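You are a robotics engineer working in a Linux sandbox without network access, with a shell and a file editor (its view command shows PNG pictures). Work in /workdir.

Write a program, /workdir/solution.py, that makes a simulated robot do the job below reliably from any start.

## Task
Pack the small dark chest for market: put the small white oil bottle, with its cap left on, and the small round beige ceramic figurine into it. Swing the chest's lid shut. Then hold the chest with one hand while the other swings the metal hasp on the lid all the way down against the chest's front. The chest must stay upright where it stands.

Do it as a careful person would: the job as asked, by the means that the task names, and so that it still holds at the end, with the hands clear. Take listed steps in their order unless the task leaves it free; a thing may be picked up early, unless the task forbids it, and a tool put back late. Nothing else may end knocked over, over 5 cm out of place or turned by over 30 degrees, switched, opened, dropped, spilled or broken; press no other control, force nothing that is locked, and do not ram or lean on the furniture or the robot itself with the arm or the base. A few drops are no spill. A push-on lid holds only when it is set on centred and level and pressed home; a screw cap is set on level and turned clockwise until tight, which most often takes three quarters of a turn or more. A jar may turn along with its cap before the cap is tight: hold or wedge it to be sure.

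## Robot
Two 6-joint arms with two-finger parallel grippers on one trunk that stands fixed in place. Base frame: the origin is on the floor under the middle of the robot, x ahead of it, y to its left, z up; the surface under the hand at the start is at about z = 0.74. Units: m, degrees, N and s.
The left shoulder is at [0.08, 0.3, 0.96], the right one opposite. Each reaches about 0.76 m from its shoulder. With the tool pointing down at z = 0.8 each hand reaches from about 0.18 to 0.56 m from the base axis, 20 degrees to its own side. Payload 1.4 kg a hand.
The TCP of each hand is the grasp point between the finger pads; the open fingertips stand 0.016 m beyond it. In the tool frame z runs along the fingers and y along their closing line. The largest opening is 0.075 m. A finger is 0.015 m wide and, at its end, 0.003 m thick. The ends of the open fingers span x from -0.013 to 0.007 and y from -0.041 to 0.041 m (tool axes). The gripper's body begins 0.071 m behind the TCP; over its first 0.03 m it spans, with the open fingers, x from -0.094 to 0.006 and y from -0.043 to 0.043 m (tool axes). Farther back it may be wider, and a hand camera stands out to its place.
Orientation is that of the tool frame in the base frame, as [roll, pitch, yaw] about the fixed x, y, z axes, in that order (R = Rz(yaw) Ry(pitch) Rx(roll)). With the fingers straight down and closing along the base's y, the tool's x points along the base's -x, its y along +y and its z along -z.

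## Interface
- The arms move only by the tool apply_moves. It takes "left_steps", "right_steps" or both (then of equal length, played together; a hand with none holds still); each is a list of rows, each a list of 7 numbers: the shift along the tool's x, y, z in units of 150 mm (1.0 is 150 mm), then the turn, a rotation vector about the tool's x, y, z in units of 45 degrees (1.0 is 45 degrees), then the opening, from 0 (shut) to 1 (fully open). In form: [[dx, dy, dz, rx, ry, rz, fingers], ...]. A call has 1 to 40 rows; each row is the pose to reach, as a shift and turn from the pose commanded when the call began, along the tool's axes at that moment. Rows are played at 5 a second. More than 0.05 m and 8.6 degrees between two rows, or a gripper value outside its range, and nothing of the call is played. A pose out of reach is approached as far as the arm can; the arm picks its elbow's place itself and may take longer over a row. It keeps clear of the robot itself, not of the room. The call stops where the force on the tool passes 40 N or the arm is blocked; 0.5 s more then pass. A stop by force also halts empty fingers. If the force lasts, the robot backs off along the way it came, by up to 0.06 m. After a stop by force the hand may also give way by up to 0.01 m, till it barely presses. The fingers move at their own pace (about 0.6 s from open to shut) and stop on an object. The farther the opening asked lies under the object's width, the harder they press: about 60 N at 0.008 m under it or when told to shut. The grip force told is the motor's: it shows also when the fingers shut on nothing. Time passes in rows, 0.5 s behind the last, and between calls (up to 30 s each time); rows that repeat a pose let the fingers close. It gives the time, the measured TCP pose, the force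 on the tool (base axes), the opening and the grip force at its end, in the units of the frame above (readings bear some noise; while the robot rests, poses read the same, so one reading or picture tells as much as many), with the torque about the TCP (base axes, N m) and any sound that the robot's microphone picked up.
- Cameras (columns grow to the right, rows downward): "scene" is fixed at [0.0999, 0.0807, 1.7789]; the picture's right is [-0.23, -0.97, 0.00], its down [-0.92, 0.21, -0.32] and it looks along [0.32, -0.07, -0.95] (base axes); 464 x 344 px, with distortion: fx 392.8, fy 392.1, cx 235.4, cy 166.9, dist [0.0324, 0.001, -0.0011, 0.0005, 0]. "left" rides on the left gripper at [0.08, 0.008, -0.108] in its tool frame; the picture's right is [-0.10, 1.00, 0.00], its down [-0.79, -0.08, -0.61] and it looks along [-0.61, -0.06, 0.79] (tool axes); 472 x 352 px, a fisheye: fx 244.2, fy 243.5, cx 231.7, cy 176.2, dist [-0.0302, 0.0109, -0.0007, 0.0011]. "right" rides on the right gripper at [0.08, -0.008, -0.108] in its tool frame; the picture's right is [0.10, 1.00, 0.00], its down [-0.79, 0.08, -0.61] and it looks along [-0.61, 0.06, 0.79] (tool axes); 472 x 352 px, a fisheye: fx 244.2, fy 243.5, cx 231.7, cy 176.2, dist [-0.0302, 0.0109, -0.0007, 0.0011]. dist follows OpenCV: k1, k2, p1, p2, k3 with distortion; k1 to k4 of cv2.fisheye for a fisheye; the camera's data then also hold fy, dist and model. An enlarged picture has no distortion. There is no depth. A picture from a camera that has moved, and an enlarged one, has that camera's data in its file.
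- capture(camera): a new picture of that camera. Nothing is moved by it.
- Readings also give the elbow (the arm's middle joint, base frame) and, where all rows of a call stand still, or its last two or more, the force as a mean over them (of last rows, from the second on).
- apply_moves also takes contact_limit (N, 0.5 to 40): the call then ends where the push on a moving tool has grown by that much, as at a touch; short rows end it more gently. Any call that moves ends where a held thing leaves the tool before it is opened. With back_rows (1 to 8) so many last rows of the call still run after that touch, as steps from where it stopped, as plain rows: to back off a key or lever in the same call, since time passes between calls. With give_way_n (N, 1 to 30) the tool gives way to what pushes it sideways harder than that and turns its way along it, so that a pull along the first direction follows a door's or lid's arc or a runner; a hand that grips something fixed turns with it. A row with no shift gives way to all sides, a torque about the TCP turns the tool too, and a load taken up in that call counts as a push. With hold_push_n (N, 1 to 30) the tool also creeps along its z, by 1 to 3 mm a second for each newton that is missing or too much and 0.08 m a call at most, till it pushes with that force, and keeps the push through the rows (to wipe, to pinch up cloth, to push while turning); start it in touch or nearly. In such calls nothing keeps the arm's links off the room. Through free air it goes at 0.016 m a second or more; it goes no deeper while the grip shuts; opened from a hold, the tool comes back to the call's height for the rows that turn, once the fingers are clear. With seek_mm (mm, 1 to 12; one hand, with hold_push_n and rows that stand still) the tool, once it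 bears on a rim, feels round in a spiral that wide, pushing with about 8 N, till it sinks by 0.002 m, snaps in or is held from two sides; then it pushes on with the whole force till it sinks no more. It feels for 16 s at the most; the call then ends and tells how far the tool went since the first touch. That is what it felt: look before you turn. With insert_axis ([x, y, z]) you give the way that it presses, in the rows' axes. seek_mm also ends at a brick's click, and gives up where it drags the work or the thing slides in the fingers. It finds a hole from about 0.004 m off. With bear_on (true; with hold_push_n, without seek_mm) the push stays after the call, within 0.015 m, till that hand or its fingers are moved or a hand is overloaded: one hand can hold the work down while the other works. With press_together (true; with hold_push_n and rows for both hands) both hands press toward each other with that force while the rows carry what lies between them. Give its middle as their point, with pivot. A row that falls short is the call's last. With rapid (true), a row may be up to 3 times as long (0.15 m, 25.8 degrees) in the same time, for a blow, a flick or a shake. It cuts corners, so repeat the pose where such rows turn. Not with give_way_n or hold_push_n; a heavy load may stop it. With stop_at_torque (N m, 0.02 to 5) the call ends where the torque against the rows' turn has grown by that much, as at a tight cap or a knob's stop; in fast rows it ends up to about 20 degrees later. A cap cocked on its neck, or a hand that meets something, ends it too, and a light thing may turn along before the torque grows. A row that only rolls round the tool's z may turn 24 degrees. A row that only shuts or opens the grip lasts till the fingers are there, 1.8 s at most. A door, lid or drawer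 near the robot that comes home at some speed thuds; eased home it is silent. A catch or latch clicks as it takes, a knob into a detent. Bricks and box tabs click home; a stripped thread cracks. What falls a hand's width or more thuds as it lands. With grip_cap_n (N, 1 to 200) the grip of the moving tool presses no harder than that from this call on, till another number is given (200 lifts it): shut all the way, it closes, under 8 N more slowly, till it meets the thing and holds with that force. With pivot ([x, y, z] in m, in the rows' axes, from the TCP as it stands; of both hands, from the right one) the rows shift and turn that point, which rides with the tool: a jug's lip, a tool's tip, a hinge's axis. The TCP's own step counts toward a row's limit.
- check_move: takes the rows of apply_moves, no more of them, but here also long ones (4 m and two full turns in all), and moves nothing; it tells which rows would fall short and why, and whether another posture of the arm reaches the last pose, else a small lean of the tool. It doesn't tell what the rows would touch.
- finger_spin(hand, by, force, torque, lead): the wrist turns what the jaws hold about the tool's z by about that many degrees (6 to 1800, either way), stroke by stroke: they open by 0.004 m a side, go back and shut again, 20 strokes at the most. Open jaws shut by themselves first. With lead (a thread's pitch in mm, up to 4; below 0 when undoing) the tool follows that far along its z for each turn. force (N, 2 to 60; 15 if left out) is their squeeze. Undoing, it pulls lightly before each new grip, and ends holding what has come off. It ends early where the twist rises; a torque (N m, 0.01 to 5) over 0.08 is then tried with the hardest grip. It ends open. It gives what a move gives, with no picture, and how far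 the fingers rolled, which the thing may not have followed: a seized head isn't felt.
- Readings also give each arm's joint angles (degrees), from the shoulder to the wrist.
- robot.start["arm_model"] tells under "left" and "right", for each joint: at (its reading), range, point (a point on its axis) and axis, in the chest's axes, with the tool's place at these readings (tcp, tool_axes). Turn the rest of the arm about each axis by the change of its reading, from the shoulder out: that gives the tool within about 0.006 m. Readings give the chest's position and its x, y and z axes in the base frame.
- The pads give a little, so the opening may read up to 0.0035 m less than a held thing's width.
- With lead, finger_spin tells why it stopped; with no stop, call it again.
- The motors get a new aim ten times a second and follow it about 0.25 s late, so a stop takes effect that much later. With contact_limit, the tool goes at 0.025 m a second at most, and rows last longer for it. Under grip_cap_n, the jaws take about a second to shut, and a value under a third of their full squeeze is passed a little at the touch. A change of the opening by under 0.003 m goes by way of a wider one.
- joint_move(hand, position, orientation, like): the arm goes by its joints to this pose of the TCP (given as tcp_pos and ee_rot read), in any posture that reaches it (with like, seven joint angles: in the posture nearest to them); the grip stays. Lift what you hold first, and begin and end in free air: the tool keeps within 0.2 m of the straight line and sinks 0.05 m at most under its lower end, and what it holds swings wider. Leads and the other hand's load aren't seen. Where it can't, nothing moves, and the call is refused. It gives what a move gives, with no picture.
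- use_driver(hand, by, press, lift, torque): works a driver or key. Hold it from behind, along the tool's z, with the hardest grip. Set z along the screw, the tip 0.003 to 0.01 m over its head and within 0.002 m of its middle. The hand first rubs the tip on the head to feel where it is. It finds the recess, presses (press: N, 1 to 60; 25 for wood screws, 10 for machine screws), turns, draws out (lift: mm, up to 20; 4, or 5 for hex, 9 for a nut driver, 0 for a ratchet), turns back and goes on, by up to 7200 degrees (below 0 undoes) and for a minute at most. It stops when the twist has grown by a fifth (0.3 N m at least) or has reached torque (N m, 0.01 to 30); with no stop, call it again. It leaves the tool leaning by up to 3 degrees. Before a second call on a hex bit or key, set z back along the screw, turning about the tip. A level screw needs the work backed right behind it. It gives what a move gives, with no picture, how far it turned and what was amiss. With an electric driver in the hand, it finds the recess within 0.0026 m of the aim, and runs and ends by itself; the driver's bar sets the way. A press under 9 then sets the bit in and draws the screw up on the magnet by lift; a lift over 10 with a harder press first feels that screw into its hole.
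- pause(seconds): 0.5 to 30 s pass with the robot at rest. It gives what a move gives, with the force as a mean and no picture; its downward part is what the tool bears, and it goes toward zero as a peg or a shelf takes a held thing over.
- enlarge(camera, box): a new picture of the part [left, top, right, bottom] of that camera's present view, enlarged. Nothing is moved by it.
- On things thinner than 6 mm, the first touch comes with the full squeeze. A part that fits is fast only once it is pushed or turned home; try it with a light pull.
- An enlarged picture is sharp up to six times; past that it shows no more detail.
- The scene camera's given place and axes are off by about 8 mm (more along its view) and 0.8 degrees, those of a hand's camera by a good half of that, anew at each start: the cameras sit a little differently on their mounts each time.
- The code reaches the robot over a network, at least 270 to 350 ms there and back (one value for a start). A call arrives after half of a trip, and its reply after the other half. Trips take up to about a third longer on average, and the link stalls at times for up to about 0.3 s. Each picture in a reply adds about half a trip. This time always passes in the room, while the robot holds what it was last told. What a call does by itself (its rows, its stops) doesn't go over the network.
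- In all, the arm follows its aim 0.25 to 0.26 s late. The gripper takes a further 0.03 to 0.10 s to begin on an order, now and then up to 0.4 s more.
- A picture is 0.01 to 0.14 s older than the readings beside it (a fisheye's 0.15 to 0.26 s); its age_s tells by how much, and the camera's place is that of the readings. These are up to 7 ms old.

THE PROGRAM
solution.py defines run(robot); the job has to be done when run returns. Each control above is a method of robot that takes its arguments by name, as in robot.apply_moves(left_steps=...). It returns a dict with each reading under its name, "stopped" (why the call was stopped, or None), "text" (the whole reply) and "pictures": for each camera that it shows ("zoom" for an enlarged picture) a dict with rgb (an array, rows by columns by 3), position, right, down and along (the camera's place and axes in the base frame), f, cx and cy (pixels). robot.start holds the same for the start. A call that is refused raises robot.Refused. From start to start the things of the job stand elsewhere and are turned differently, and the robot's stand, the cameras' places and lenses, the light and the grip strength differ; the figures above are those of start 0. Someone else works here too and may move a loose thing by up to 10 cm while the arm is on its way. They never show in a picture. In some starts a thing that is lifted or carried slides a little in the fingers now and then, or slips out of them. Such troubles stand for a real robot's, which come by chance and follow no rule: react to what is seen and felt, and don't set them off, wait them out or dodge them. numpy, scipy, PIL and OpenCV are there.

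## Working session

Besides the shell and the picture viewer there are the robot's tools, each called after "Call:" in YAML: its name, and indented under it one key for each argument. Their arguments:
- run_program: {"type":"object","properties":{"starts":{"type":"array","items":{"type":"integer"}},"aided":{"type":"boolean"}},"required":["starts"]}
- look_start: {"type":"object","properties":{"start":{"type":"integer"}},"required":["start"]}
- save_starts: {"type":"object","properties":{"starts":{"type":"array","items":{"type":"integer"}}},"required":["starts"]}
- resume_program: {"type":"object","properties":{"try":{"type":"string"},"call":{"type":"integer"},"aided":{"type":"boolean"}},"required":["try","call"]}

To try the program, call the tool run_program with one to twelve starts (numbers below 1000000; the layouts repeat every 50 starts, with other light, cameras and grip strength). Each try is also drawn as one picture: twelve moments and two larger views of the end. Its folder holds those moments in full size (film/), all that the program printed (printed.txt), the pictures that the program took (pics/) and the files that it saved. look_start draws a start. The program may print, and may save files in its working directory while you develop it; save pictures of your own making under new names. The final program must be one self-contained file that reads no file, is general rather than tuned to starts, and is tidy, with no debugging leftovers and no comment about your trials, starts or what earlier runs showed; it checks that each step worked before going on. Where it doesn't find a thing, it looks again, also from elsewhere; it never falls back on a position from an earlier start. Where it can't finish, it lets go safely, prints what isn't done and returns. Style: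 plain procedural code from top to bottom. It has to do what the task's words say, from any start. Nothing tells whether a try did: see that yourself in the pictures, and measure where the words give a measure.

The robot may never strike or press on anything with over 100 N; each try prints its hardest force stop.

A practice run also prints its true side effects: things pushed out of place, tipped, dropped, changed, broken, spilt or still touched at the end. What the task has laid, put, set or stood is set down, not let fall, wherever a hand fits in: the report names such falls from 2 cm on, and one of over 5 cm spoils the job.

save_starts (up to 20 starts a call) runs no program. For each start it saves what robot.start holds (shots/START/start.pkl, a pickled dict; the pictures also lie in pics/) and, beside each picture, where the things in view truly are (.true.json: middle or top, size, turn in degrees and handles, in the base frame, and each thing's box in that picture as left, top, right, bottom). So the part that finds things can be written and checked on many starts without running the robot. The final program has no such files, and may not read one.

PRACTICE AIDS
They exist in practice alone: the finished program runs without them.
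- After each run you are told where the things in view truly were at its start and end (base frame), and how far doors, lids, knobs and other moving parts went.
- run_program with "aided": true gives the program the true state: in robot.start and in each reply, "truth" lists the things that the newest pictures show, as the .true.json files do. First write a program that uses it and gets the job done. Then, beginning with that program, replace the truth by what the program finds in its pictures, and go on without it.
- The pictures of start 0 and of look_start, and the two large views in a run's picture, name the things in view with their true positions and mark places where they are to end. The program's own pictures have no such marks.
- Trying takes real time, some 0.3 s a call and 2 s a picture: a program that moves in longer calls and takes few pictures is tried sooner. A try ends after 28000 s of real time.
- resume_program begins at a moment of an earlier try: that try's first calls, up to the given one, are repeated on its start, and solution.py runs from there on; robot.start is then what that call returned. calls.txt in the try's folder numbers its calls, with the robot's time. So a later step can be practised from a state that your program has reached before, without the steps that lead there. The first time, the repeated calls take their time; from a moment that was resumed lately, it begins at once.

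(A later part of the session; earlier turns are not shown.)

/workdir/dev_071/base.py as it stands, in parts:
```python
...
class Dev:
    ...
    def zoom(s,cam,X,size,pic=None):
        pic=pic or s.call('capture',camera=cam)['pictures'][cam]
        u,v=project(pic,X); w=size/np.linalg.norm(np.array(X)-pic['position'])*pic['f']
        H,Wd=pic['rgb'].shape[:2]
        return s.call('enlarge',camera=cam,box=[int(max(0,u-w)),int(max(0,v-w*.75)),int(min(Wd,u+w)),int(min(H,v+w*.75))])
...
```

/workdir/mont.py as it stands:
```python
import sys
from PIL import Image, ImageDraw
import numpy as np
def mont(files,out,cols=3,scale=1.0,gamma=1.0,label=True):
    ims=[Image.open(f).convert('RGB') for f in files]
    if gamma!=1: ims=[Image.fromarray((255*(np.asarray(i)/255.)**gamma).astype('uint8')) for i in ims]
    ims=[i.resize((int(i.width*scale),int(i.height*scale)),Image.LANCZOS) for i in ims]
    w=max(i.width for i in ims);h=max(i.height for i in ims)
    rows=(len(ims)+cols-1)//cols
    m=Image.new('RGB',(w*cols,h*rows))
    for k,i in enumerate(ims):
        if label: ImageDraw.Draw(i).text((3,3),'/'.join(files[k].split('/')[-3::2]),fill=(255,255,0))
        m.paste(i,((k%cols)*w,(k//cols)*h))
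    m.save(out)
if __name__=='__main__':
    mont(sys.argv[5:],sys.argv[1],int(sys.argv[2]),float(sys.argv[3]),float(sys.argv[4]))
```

Call:
run_program:
  starts: [805,812,814,815,816,818,820,822,824,826,836,839]

```text
start 805: the program ran to its end; ended at 279 s after 137 calls; force stops 0; side effects: none; picture: runs/071_start805/film.png
truly, at the start (base frame, m): cream hen figurine middle [0.52, 0.105, 0.777], turned 90.0 degrees; small dark chest middle [0.489, -0.015, 0.807], turned -97.0 degrees; small oil bottle middle [0.453, -0.17, 0.781], turned -90.0 degrees; chest lid middle [0.573, -0.026, 0.922], turned to 100.0 degrees (shut 0.0, open 100.0); chest hasp middle [0.594, -0.029, 1.0], turned to 120.0 degrees (shut 0.0, open 120.0); lid middle [0.453, -0.17, 0.818], turned -90.0 degrees; wire bow middle [0.598, 0.3, 0.75], turned -90.0 degrees; marker pen middle [0.651, -0.27, 0.749], turned -82.0 degrees; top wax paper sheet middle [0.664, -0.593, 0.741]; middle wax paper sheet middle [0.663, -0.595, 0.741]; bottom wax paper sheet middle [0.662, -0.597, 0.74]; second fondant slice middle [0.4, 0.735, 0.784], turned -90.0 degrees; front end fondant slice middle [0.36, 0.735, 0.784], turned -90.0 degrees
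truly, at the end (base frame, m): small dark chest middle [0.489, -0.015, 0.807], turned -97.0 degrees; chest lid middle [0.495, -0.016, 0.896], turned to -0.0 degrees (shut 0.0, open 100.0); chest hasp middle [0.44, -0.009, 0.854], turned to -0.0 degrees (shut 0.0, open 120.0); kitchen scale middle [0.39, -0.735, 0.749], turned -90.0 degrees
truly, parts that move: chest lid turns from 0 (shut) to 100 (open) degrees: 100 at the start, -0 to 100 on the way, -0 at the end; chest hasp turns from 0 (shut) to 120 (open) degrees: 120 at the start, -0 to 120 on the way, -0 at the end; opened carton front flap turns from 0 (shut) to 150 (open) degrees: -0 at the start, -0 to -0 on the way, -0 at the end; opened carton left flap turns from 0 (shut) to 150 (open) degrees: -0 at the start, -0 to -0 on the way, -0 at the end; opened carton right flap turns from 0 (shut) to 150 (open) degrees: -0 at the start, -0 to -0 on the way, -0 at the end; opened carton torn flap turns from 0 (shut) to 150 (open) degrees: -0 at the start, -0 to -0 on the way, -0 at the end
Done.

start 812: the program ran to its end; ended at 280 s after 134 calls; force stops 0; side effects: none; picture: runs/071_start812/film.png
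truly, at the start (base frame, m): cream hen figurine middle [0.499, 0.188, 0.777], turned 166.0 degrees; small dark chest middle [0.516, -0.09, 0.807], turned -90.0 degrees; small oil bottle middle [0.482, -0.26, 0.781], turned -90.0 degrees; chest lid middle [0.6, -0.09, 0.922], turned to 100.0 degrees (shut 0.0, open 100.0); chest hasp middle [0.622, -0.09, 1.0], turned to 120.0 degrees (shut 0.0, open 120.0); lid middle [0.482, -0.26, 0.818], turned -90.0 degrees; wire bow middle [0.698, 0.25, 0.75], turned -90.0 degrees; marker pen middle [0.68, -0.36, 0.749], turned -82.0 degrees; front end fondant slice middle [0.46, 0.685, 0.784], turned -90.0 degrees; second fondant slice middle [0.5, 0.685, 0.784], turned -90.0 degrees; third fondant slice middle [0.54, 0.685, 0.784], turned -90.0 degrees; green plastic board middle [0.54, 0.685, 0.746], turned -90.0 degrees; rear end fondant slice middle [0.58, 0.685, 0.784], turned -90.0 degrees
truly, at the end (base frame, m): small dark chest middle [0.514, -0.091, 0.807], turned -91.0 degrees; chest lid middle [0.52, -0.091, 0.896], turned to -0.0 degrees (shut 0.0, open 100.0); chest hasp middle [0.464, -0.09, 0.854], turned to -0.0 degrees (shut 0.0, open 120.0); third fondant slice middle [0.54, 0.685, 0.784], turned -90.0 degrees; green plastic board middle [0.54, 0.685, 0.746], turned -90.0 degrees; rear end fondant slice middle [0.58, 0.685, 0.784], turned -90.0 degrees; kitchen scale middle [0.49, -0.785, 0.749], turned -90.0 degrees
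truly, parts that move: chest lid turns from 0 (shut) to 100 (open) degrees: 100 at the start, -0 to 100 on the way, -0 at the end; chest hasp turns from 0 (shut) to 120 (open) degrees: 120 at the start, -0 to 120 on the way, -0 at the end; opened carton front flap turns from 0 (shut) to 150 (open) degrees: -0 at the start, -0 to -0 on the way, -0 at the end; opened carton left flap turns from 0 (shut) to 150 (open) degrees: -0 at the start, -0 to -0 on the way, -0 at the end; opened carton right flap turns from 0 (shut) to 150 (open) degrees: -0 at the start, -0 to -0 on the way, -0 at the end
Done.

start 814: the program ran to its end; ended at 325 s after 150 calls; force stops 0; side effects: none; picture: runs/071_start814/film.png
truly, at the start (base frame, m): cream hen figurine middle [0.365, 0.102, 0.777], turned -57.0 degrees; small dark chest middle [0.415, -0.082, 0.807], turned -84.0 degrees; small oil bottle middle [0.382, -0.21, 0.781], turned -90.0 degrees; chest lid middle [0.499, -0.073, 0.922], turned to 100.0 degrees (shut 0.0, open 100.0); chest hasp middle [0.52, -0.071, 1.0], turned to 120.0 degrees (shut 0.0, open 120.0); lid middle [0.382, -0.21, 0.818], turned -90.0 degrees; wire bow middle [0.598, 0.3, 0.75], turned -90.0 degrees; marker pen middle [0.58, -0.31, 0.749], turned -82.0 degrees; top wax paper sheet middle [0.664, -0.593, 0.741]; middle wax paper sheet middle [0.663, -0.595, 0.741]; bottom wax paper sheet middle [0.662, -0.597, 0.74]; second fondant slice middle [0.4, 0.735, 0.784], turned -90.0 degrees; front end fondant slice middle [0.36, 0.735, 0.784], turned -90.0 degrees; third fondant slice middle [0.44, 0.735, 0.784], turned -90.0 degrees
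truly, at the end (base frame, m): small dark chest middle [0.41, -0.081, 0.807], turned -86.0 degrees; chest lid middle [0.416, -0.08, 0.896], turned to -0.0 degrees (shut 0.0, open 100.0); chest hasp middle [0.361, -0.084, 0.854], turned to -0.0 degrees (shut 0.0, open 120.0); kitchen scale middle [0.39, -0.735, 0.749], turned -90.0 degrees; green plastic board middle [0.44, 0.735, 0.746], turned -90.0 degrees
truly, parts that move: chest lid turns from 0 (shut) to 100 (open) degrees: 100 at the start, -0 to 100 on the way, -0 at the end; chest hasp turns from 0 (shut) to 120 (open) degrees: 120 at the start, -0 to 120 on the way, -0 at the end; opened carton front flap turns from 0 (shut) to 150 (open) degrees: -0 at the start, -0 to -0 on the way, -0 at the end; opened carton left flap turns from 0 (shut) to 150 (open) degrees: -0 at the start, -0 to -0 on the way, -0 at the end; taped carton front flap turns from 0 (shut) to 150 (open) degrees: -0 at the start, -0 to -0 on the way, -0 at the end
packing the figurine: the figurine is no longer where it was seen
Done.

start 815: the program ran to its end; ended at 339 s after 158 calls; force stops 0; side effects: none; picture: runs/071_start815/film.png
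truly, at the start (base frame, m): cream hen figurine middle [0.377, 0.411, 0.777], turned -121.0 degrees; small dark chest middle [0.416, 0.159, 0.807], turned -90.0 degrees; small oil bottle middle [0.382, -0.011, 0.781], turned -90.0 degrees; chest lid middle [0.5, 0.159, 0.922], turned to 100.0 degrees (shut 0.0, open 100.0); chest hasp middle [0.522, 0.159, 1.0], turned to 120.0 degrees (shut 0.0, open 120.0); wire bow middle [0.598, 0.3, 0.75], turned -90.0 degrees; marker pen middle [0.58, -0.111, 0.749], turned -82.0 degrees; lid middle [0.382, -0.011, 0.818], turned -90.0 degrees; top wax paper sheet middle [0.664, -0.593, 0.741]; middle wax paper sheet middle [0.663, -0.595, 0.741]; bottom wax paper sheet middle [0.662, -0.597, 0.74]; second fondant slice middle [0.4, 0.735, 0.784], turned -90.0 degrees; front end fondant slice middle [0.36, 0.735, 0.784], turned -90.0 degrees; third fondant slice middle [0.44, 0.735, 0.784], turned -90.0 degrees
truly, at the end (base frame, m): small dark chest middle [0.41, 0.158, 0.807], turned -88.0 degrees; chest lid middle [0.416, 0.159, 0.896], turned to -0.0 degrees (shut 0.0, open 100.0); chest hasp middle [0.361, 0.156, 0.854], turned to -0.0 degrees (shut 0.0, open 120.0); green plastic board middle [0.44, 0.735, 0.746], turned -90.0 degrees; kitchen scale middle [0.39, -0.735, 0.749], turned -90.0 degrees
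truly, parts that move: chest lid turns from 0 (shut) to 100 (open) degrees: 100 at the start, -0 to 100 on the way, -0 at the end; chest hasp turns from 0 (shut) to 120 (open) degrees: 120 at the start, -0 to 120 on the way, -0 at the end; taped carton front flap turns from 0 (shut) to 150 (open) degrees: -0 at the start, -0 to -0 on the way, -0 at the end; taped carton right flap turns from 0 (shut) to 150 (open) degrees: -0 at the start, -0 to -0 on the way, -0 at the end; taped carton left flap turns from 0 (shut) to 150 (open) degrees: -0 at the start, -0 to -0 on the way, -0 at the end
packing the figurine: the figurine is no longer where it was seen
Done.

start 816: the program ran to its end; ended at 283 s after 136 calls; force stops 0; side effects: none; picture: runs/071_start816/film.png
truly, at the start (base frame, m): cream hen figurine middle [0.355, 0.087, 0.777], turned -111.0 degrees; small dark chest middle [0.478, -0.035, 0.807], turned -79.0 degrees; small oil bottle middle [0.448, -0.17, 0.781], turned -90.0 degrees; chest lid middle [0.561, -0.019, 0.922], turned to 100.0 degrees (shut 0.0, open 100.0); chest hasp middle [0.582, -0.015, 1.0], turned to 120.0 degrees (shut 0.0, open 120.0); lid middle [0.448, -0.17, 0.818], turned -90.0 degrees; wire bow middle [0.598, 0.3, 0.75], turned -90.0 degrees; marker pen middle [0.646, -0.27, 0.749], turned -82.0 degrees; top wax paper sheet middle [0.664, -0.593, 0.741]; middle wax paper sheet middle [0.663, -0.595, 0.741]; bottom wax paper sheet middle [0.662, -0.597, 0.74]; second fondant slice middle [0.4, 0.735, 0.784], turned -90.0 degrees; front end fondant slice middle [0.36, 0.735, 0.784], turned -90.0 degrees; third fondant slice middle [0.44, 0.735, 0.784], turned -90.0 degrees
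truly, at the end (base frame, m): small dark chest middle [0.477, -0.036, 0.807], turned -79.0 degrees; chest lid middle [0.483, -0.035, 0.896], turned to -0.0 degrees (shut 0.0, open 100.0); chest hasp middle [0.428, -0.045, 0.854], turned to -0.0 degrees (shut 0.0, open 120.0); kitchen scale middle [0.39, -0.735, 0.749], turned -90.0 degrees; kitchen scale tare button middle [0.314, -0.79, 0.759], slid to -0.0 (shut 0.0, open 0.002); green plastic board middle [0.44, 0.735, 0.746], turned -90.0 degrees; rear end fondant slice middle [0.48, 0.735, 0.784], turned -90.0 degrees; wire bow middle [0.598, 0.3, 0.75], turned -90.0 degrees
truly, parts that move: chest lid turns from 0 (shut) to 100 (open) degrees: 100 at the start, -0 to 100 on the way, -0 at the end; chest hasp turns from 0 (shut) to 120 (open) degrees: 120 at the start, -0 to 120 on the way, -0 at the end; opened carton front flap turns from 0 (shut) to 150 (open) degrees: -0 at the start, -0 to -0 on the way, -0 at the end; opened carton left flap turns from 0 (shut) to 150 (open) degrees: -0 at the start, -0 to -0 on the way, -0 at the end; taped carton front flap turns from 0 (shut) to 150 (open) degrees: -0 at the start, -0 to -0 on the way, -0 at the end; taped carton right flap turns from 0 (shut) to 150 (open) degrees: -0 at the start, -0 to -0 on the way, -0 at the end; kitchen scale tare button slides from 0 (shut) to 2 (open) mm: -0 at the start, -0 to -0 on the way, -0 at the end
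Done.

start 818: the program ran to its end; ended at 309 s after 154 calls; force stops 0; side effects: none; picture: runs/071_start818/film.png
truly, at the start (base frame, m): cream hen figurine middle [0.422, 0.236, 0.777], turned 99.0 degrees; small dark chest middle [0.536, 0.025, 0.807], turned -97.0 degrees; small oil bottle middle [0.523, -0.17, 0.781], turned -90.0 degrees; chest lid middle [0.62, 0.014, 0.922], turned to 100.0 degrees (shut 0.0, open 100.0); chest hasp middle [0.641, 0.011, 1.0], turned to 120.0 degrees (shut 0.0, open 120.0); lid middle [0.523, -0.17, 0.818], turned -90.0 degrees; wire bow middle [0.698, 0.3, 0.75], turned -90.0 degrees; marker pen middle [0.721, -0.27, 0.749], turned -82.0 degrees
truly, at the end (base frame, m): small dark chest middle [0.537, 0.021, 0.807], turned -97.0 degrees; chest lid middle [0.543, 0.02, 0.896], turned to -0.0 degrees (shut 0.0, open 100.0); chest hasp middle [0.488, 0.026, 0.854], turned to -0.0 degrees (shut 0.0, open 120.0); front end fondant slice middle [0.46, 0.735, 0.784], turned -90.0 degrees; second fondant slice middle [0.5, 0.735, 0.784], turned -90.0 degrees; third fondant slice middle [0.54, 0.735, 0.784], turned -90.0 degrees; kitchen scale middle [0.49, -0.735, 0.749], turned -90.0 degrees; green plastic board middle [0.54, 0.735, 0.746], turned -90.0 degrees; rear end fondant slice middle [0.58, 0.735, 0.784], turned -90.0 degrees
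truly, parts that move: chest lid turns from 0 (shut) to 100 (open) degrees: 100 at the start, -0 to 100 on the way, -0 at the end; chest hasp turns from 0 (shut) to 120 (open) degrees: 120 at the start, -0 to 120 on the way, -0 at the end; opened carton front flap turns from 0 (shut) to 150 (open) degrees: -0 at the start, -0 to -0 on the way, -0 at the end; opened carton left flap turns from 0 (shut) to 150 (open) degrees: -0 at the start, -0 to -0 on the way, -0 at the end; opened carton right flap turns from 0 (shut) to 150 (open) degrees: -0 at the start, -0 to -0 on the way, -0 at the end
packing the figurine: the figurine is no longer where it was seen
Done.

start 820: the program ran to its end; ended at 291 s after 132 calls; force stops 0; side effects: none; picture: runs/071_start820/film.png
truly, at the start (base frame, m): cream hen figurine middle [0.411, 0.357, 0.777], turned -27.0 degrees; small dark chest middle [0.519, 0.158, 0.807], turned -90.0 degrees; small oil bottle middle [0.482, -0.054, 0.781], turned -90.0 degrees; chest lid middle [0.603, 0.159, 0.922], turned to 100.0 degrees (shut 0.0, open 100.0); chest hasp middle [0.625, 0.159, 1.0], turned to 120.0 degrees (shut 0.0, open 120.0); lid middle [0.482, -0.054, 0.818], turned -90.0 degrees; wire bow middle [0.698, 0.35, 0.75], turned -90.0 degrees; marker pen middle [0.68, -0.154, 0.749], turned -82.0 degrees; kitchen scale middle [0.49, -0.685, 0.749], turned -90.0 degrees
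truly, at the end (base frame, m): small dark chest middle [0.518, 0.158, 0.807], turned -90.0 degrees; chest lid middle [0.524, 0.158, 0.896], turned to -0.0 degrees (shut 0.0, open 100.0); chest hasp middle [0.468, 0.158, 0.854], turned to -0.0 degrees (shut 0.0, open 120.0); kitchen scale middle [0.49, -0.685, 0.749], turned -90.0 degrees
truly, parts that move: chest lid turns from 0 (shut) to 100 (open) degrees: 100 at the start, -0 to 100 on the way, -0 at the end; chest hasp turns from 0 (shut) to 120 (open) degrees: 120 at the start, -0 to 120 on the way, -0 at the end; kitchen scale tare button slides from 0 (shut) to 2 (open) mm: -0 at the start, -0 to -0 on the way, -0 at the end; taped carton front flap turns from 0 (shut) to 150 (open) degrees: -0 at the start, -0 to -0 on the way, -0 at the end; taped carton right flap turns from 0 (shut) to 150 (open) degrees: -0 at the start, -0 to -0 on the way, -0 at the end; taped carton left flap turns from 0 (shut) to 150 (open) degrees: -0 at the start, -0 to -0 on the way, -0 at the end
Done.

start 822: the program ran to its end; ended at 285 s after 133 calls; force stops 0; side effects: none; picture: runs/071_start822/film.png
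truly, at the start (base frame, m): cream hen figurine middle [0.362, 0.038, 0.777], turned -52.0 degrees; small dark chest middle [0.466, -0.083, 0.807], turned -90.0 degrees; small oil bottle middle [0.432, -0.253, 0.781], turned -90.0 degrees; chest lid middle [0.55, -0.083, 0.922], turned to 100.0 degrees (shut 0.0, open 100.0); chest hasp middle [0.572, -0.083, 1.0], turned to 120.0 degrees (shut 0.0, open 120.0); lid middle [0.432, -0.253, 0.818], turned -90.0 degrees; wire bow middle [0.648, 0.25, 0.75], turned -90.0 degrees; marker pen middle [0.63, -0.353, 0.749], turned -82.0 degrees; front end fondant slice middle [0.41, 0.685, 0.784], turned -90.0 degrees; second fondant slice middle [0.45, 0.685, 0.784], turned -90.0 degrees; third fondant slice middle [0.49, 0.685, 0.784], turned -90.0 degrees; rear end fondant slice middle [0.53, 0.685, 0.784], turned -90.0 degrees; green plastic board middle [0.49, 0.685, 0.746], turned -90.0 degrees
truly, at the end (base frame, m): small dark chest middle [0.466, -0.083, 0.807], turned -90.0 degrees; chest lid middle [0.471, -0.083, 0.896], turned to -0.0 degrees (shut 0.0, open 100.0); chest hasp middle [0.416, -0.083, 0.854], turned to -0.0 degrees (shut 0.0, open 120.0); green plastic board middle [0.49, 0.685, 0.746], turned -90.0 degrees; kitchen scale middle [0.44, -0.785, 0.749], turned -90.0 degrees
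truly, parts that move: chest lid turns from 0 (shut) to 100 (open) degrees: 100 at the start, -0 to 100 on the way, -0 at the end; chest hasp turns from 0 (shut) to 120 (open) degrees: 120 at the start, -0 to 120 on the way, -0 at the end; opened carton front flap turns from 0 (shut) to 150 (open) degrees: -0 at the start, -0 to -0 on the way, -0 at the end; opened carton left flap turns from 0 (shut) to 150 (open) degrees: -0 at the start, -0 to -0 on the way, -0 at the end; opened carton right flap turns from 0 (shut) to 150 (open) degrees: -0 at the start, -0 to -0 on the way, -0 at the end
Done.

start 824: the program ran to its end; ended at 283 s after 141 calls; force stops 0; side effects: none; picture: runs/071_start824/film.png
truly, at the start (base frame, m): cream hen figurine middle [0.477, 0.248, 0.777], turned 50.0 degrees; small dark chest middle [0.491, -0.028, 0.807], turned -87.0 degrees; small oil bottle middle [0.506, -0.17, 0.781], turned -90.0 degrees; chest lid middle [0.575, -0.024, 0.922], turned to 100.0 degrees (shut 0.0, open 100.0); chest hasp middle [0.597, -0.023, 1.0], turned to 120.0 degrees (shut 0.0, open 120.0); lid middle [0.506, -0.17, 0.818], turned -90.0 degrees; wire bow middle [0.648, 0.3, 0.75], turned -90.0 degrees; marker pen middle [0.704, -0.27, 0.749], turned -82.0 degrees; front end fondant slice middle [0.41, 0.735, 0.784], turned -90.0 degrees; second fondant slice middle [0.45, 0.735, 0.784], turned -90.0 degrees
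truly, at the end (base frame, m): small dark chest middle [0.49, -0.029, 0.807], turned -87.0 degrees; chest lid middle [0.496, -0.028, 0.896], turned to -0.0 degrees (shut 0.0, open 100.0); chest hasp middle [0.441, -0.031, 0.854], turned to -0.0 degrees (shut 0.0, open 120.0); kitchen scale tare button middle [0.364, -0.79, 0.759], slid to -0.0 (shut 0.0, open 0.002); kitchen scale middle [0.44, -0.735, 0.749], turned -90.0 degrees; green plastic board middle [0.49, 0.735, 0.746], turned -90.0 degrees
truly, parts that move: chest lid turns from 0 (shut) to 100 (open) degrees: 100 at the start, -0 to 100 on the way, -0 at the end; chest hasp turns from 0 (shut) to 120 (open) degrees: 120 at the start, 0 to 120 on the way, -0 at the end; opened carton front flap turns from 0 (shut) to 150 (open) degrees: -0 at the start, -0 to -0 on the way, -0 at the end; opened carton left flap turns from 0 (shut) to 150 (open) degrees: -0 at the start, -0 to -0 on the way, -0 at the end; taped carton front flap turns from 0 (shut) to 150 (open) degrees: -0 at the start, -0 to -0 on the way, -0 at the end; taped carton right flap turns from 0 (shut) to 150 (open) degrees: -0 at the start, -0 to -0 on the way, -0 at the end; kitchen scale tare button slides from 0 (shut) to 2 (open) mm: -0 at the start, -0 to -0 on the way, -0 at the end
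Done.

start 826: the program ran to its end; ended at 282 s after 130 calls; force stops 0; side effects: none; picture: runs/071_start826/film.png
truly, at the start (base frame, m): cream hen figurine middle [0.477, 0.333, 0.777], turned -2.0 degrees; small dark chest middle [0.404, 0.102, 0.807], turned -90.0 degrees; small oil bottle middle [0.432, -0.121, 0.781], turned -90.0 degrees; chest lid middle [0.488, 0.102, 0.922], turned to 100.0 degrees (shut 0.0, open 100.0); chest hasp middle [0.51, 0.102, 1.0], turned to 120.0 degrees (shut 0.0, open 120.0); lid middle [0.432, -0.121, 0.818], turned -90.0 degrees; wire bow middle [0.648, 0.25, 0.75], turned -90.0 degrees; marker pen middle [0.63, -0.221, 0.749], turned -82.0 degrees; front end fondant slice middle [0.41, 0.685, 0.784], turned -90.0 degrees; second fondant slice middle [0.45, 0.685, 0.784], turned -90.0 degrees; third fondant slice middle [0.49, 0.685, 0.784], turned -90.0 degrees; rear end fondant slice middle [0.53, 0.685, 0.784], turned -90.0 degrees; green plastic board middle [0.49, 0.685, 0.746], turned -90.0 degrees
truly, at the end (base frame, m): small dark chest middle [0.402, 0.101, 0.807], turned -90.0 degrees; chest lid middle [0.408, 0.101, 0.896], turned to -0.0 degrees (shut 0.0, open 100.0); chest hasp middle [0.353, 0.101, 0.854], turned to -0.0 degrees (shut 0.0, open 120.0); front end fondant slice middle [0.41, 0.685, 0.784], turned -90.0 degrees; second fondant slice middle [0.45, 0.685, 0.784], turned -90.0 degrees; third fondant slice middle [0.49, 0.685, 0.784], turned -90.0 degrees; green plastic board middle [0.49, 0.685, 0.746], turned -90.0 degrees; rear end fondant slice middle [0.53, 0.685, 0.784], turned -90.0 degrees; kitchen scale middle [0.44, -0.785, 0.749], turned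 -90.0 degrees
truly, parts that move: chest lid turns from 0 (shut) to 100 (open) degrees: 100 at the start, -0 to 100 on the way, -0 at the end; chest hasp turns from 0 (shut) to 120 (open) degrees: 120 at the start, -0 to 120 on the way, -0 at the end; taped carton front flap turns from 0 (shut) to 150 (open) degrees: -0 at the start, -0 to -0 on the way, -0 at the end
Done.

start 836: the program ran to its end; ended at 311 s after 145 calls; force stops 0; side effects: none; picture: runs/071_start836/film.png
truly, at the start (base frame, m): cream hen figurine middle [0.469, 0.29, 0.777], turned -166.0 degrees; small dark chest middle [0.38, 0.133, 0.807], turned -80.0 degrees; small oil bottle middle [0.382, -0.073, 0.781], turned -90.0 degrees; chest lid middle [0.463, 0.147, 0.922], turned to 100.0 degrees (shut 0.0, open 100.0); chest hasp middle [0.484, 0.151, 1.0], turned to 120.0 degrees (shut 0.0, open 120.0); wire bow middle [0.598, 0.3, 0.75], turned -90.0 degrees; lid middle [0.382, -0.073, 0.818], turned -90.0 degrees; marker pen middle [0.58, -0.173, 0.749], turned -82.0 degrees; top wax paper sheet middle [0.664, -0.593, 0.741]; middle wax paper sheet middle [0.663, -0.595, 0.741]; bottom wax paper sheet middle [0.662, -0.597, 0.74]; second fondant slice middle [0.4, 0.735, 0.784], turned -90.0 degrees; front end fondant slice middle [0.36, 0.735, 0.784], turned -90.0 degrees; third fondant slice middle [0.44, 0.735, 0.784], turned -90.0 degrees
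truly, at the end (base frame, m): small dark chest middle [0.378, 0.132, 0.807], turned -79.0 degrees; chest lid middle [0.383, 0.133, 0.896], turned to -0.0 degrees (shut 0.0, open 100.0); chest hasp middle [0.329, 0.123, 0.854], turned to -0.0 degrees (shut 0.0, open 120.0); second fondant slice middle [0.4, 0.735, 0.784], turned -90.0 degrees; third fondant slice middle [0.44, 0.735, 0.784], turned -90.0 degrees; kitchen scale middle [0.39, -0.735, 0.749], turned -90.0 degrees; green plastic board middle [0.44, 0.735, 0.746], turned -90.0 degrees; rear end fondant slice middle [0.48, 0.735, 0.784], turned -90.0 degrees
truly, parts that move: chest lid turns from 0 (shut) to 100 (open) degrees: 100 at the start, -0 to 100 on the way, -0 at the end; chest hasp turns from 0 (shut) to 120 (open) degrees: 120 at the start, -0 to 120 on the way, -0 at the end; taped carton front flap turns from 0 (shut) to 150 (open) degrees: -0 at the start, -0 to -0 on the way, -0 at the end
packing the figurine: the figurine is no longer where it was seen
Done.

start 839: the program ran to its end; ended at 286 s after 135 calls; force stops 0; side effects: none; picture: runs/071_start839/film.png
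truly, at the start (base frame, m): cream hen figurine middle [0.448, 0.245, 0.777], turned 124.0 degrees; small dark chest middle [0.528, 0.05, 0.807], turned -90.0 degrees; small oil bottle middle [0.494, -0.12, 0.781], turned -90.0 degrees; chest lid middle [0.612, 0.05, 0.922], turned to 100.0 degrees (shut 0.0, open 100.0); chest hasp middle [0.634, 0.05, 1.0], turned to 120.0 degrees (shut 0.0, open 120.0); lid middle [0.494, -0.12, 0.818], turned -90.0 degrees; wire bow middle [0.648, 0.35, 0.75], turned -90.0 degrees; marker pen middle [0.692, -0.22, 0.749], turned -82.0 degrees; kitchen scale middle [0.44, -0.685, 0.749], turned -90.0 degrees; top wax paper sheet middle [0.714, -0.543, 0.741]; middle wax paper sheet middle [0.713, -0.545, 0.741]; bottom wax paper sheet middle [0.712, -0.547, 0.74]
truly, at the end (base frame, m): small dark chest middle [0.526, 0.052, 0.807], turned -91.0 degrees; chest lid middle [0.532, 0.052, 0.896], turned to -0.0 degrees (shut 0.0, open 100.0); chest hasp middle [0.477, 0.053, 0.854], turned to -0.0 degrees (shut 0.0, open 120.0); kitchen scale middle [0.44, -0.685, 0.749], turned -90.0 degrees; front end fondant slice middle [0.41, 0.785, 0.784], turned -90.0 degrees; second fondant slice middle [0.45, 0.785, 0.784], turned -90.0 degrees; third fondant slice middle [0.49, 0.785, 0.784], turned -90.0 degrees; green plastic board middle [0.49, 0.785, 0.746], turned -90.0 degrees
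truly, parts that move: chest lid turns from 0 (shut) to 100 (open) degrees: 100 at the start, -0 to 100 on the way, -0 at the end; chest hasp turns from 0 (shut) to 120 (open) degrees: 120 at the start, -0 to 120 on the way, -0 at the end; opened carton front flap turns from 0 (shut) to 150 (open) degrees: -0 at the start, -0 to -0 on the way, -0 at the end; opened carton left flap turns from 0 (shut) to 150 (open) degrees: -0 at the start, -0 to -0 on the way, -0 at the end; kitchen scale tare button slides from 0 (shut) to 2 (open) mm: -0 at the start, -0 to -0 on the way, -0 at the end; taped carton front flap turns from 0 (shut) to 150 (open) degrees: -0 at the start, -0 to -0 on the way, -0 at the end; taped carton right flap turns from 0 (shut) to 150 (open) degrees: -0 at the start, -0 to -0 on the way, -0 at the end; taped carton left flap turns from 0 (shut) to 150 (open) degrees: -0 at the start, -0 to -0 on the way, -0 at the end
Done.
```

```bash
cd /workdir && cat > chk2.py <<'EOF'
import sys,glob,cv2,numpy as np
from mont import mont
files=[]
for d in sorted(glob.glob(sys.argv[1])):
    p=sorted(glob.glob(d+'/pics/*zoom.png'))
    dark=[x for x in p[:-5] if (cv2.imread(x).mean(2)<90).mean()>0.45]
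    files+=[dark[-1]]+([p[-2]] if sys.argv[3:] else [])
mont(files,sys.argv[2],6,0.45,0.6)
EOF
python3 chk2.py 'runs/071*' /tmp/a.png end; python3 chk2.py 'runs/068*' /tmp/b.png; cmp solution.py final_071.py && echo same
```

```text
same
```

View /tmp/a.png

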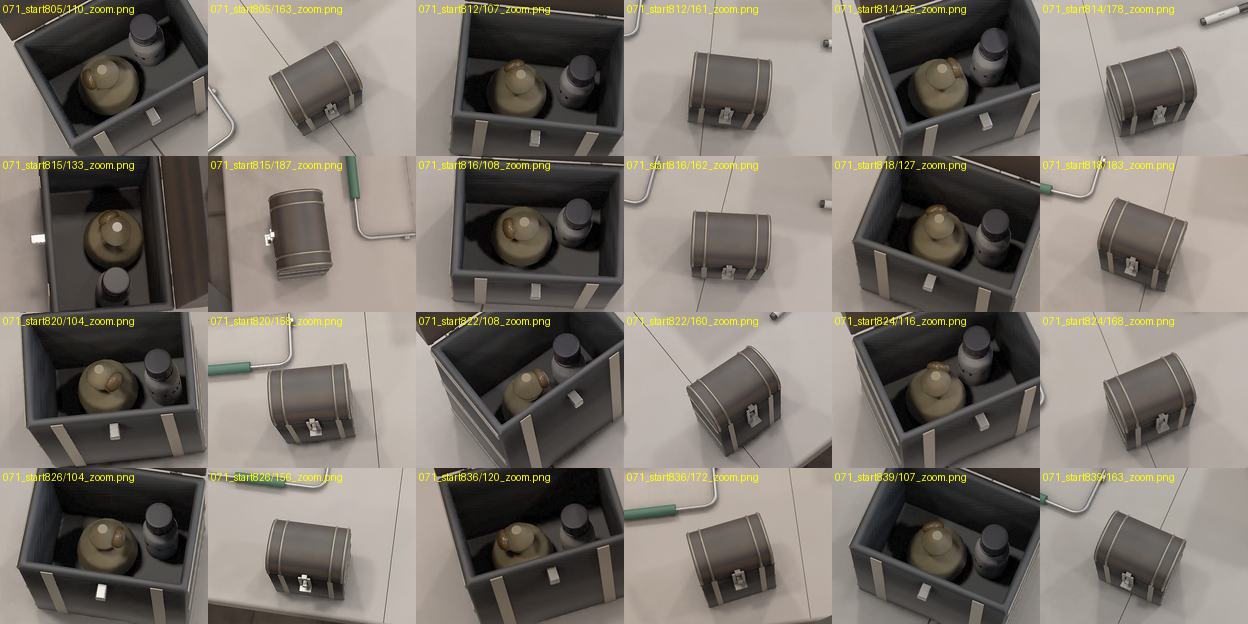

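View /tmp/b.png

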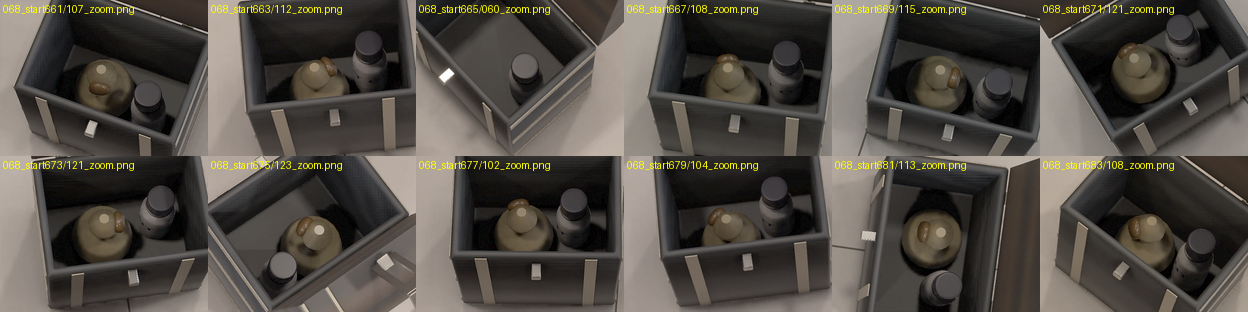

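```bash
cd /workdir && python3 - <<'EOF'
import glob
from mont import mont
F=[]
for s in (814,815,818,836):
    p=sorted(glob.glob(f'runs/071_start{s}/pics/*.png')); sc=[i for i,x in enumerate(p) if 'scene' in x]
    a,b=sc[-3],sc[-2]; z=[x for x in p[a:b] if 'zoom' in x]
    F+=[p[a],z[-2],p[b]]
mont(F,'/tmp/a.png',6,0.55,0.7)
EOF
```

```text
(no output)
```

View /tmp/a.png

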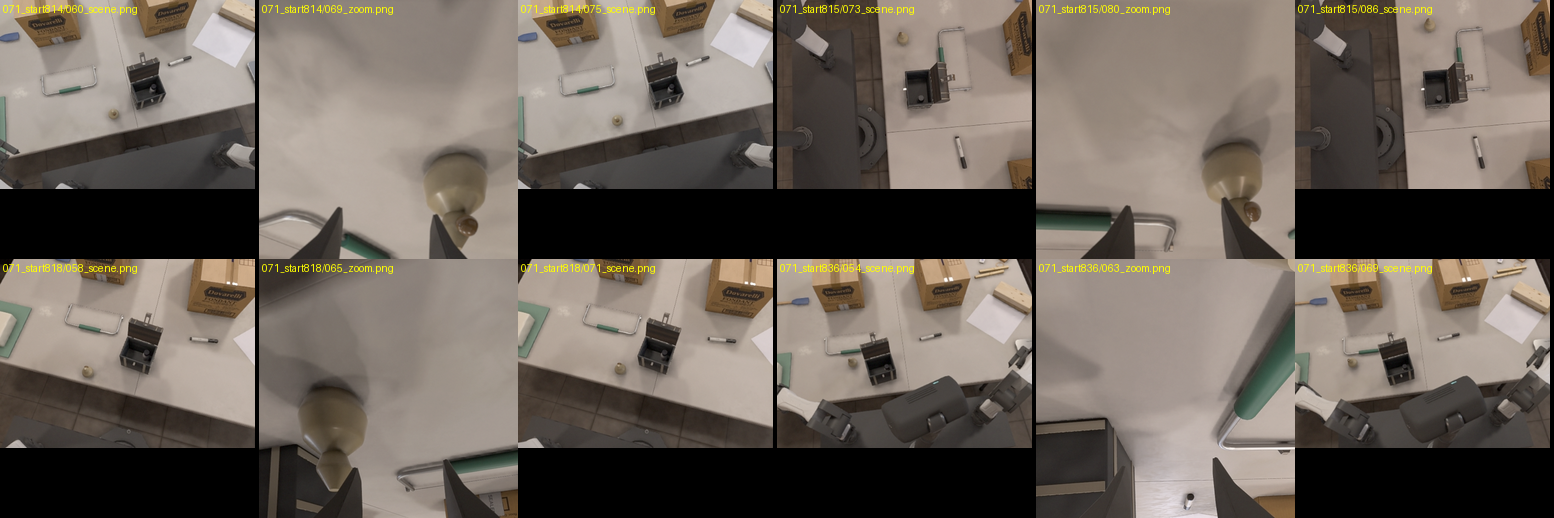

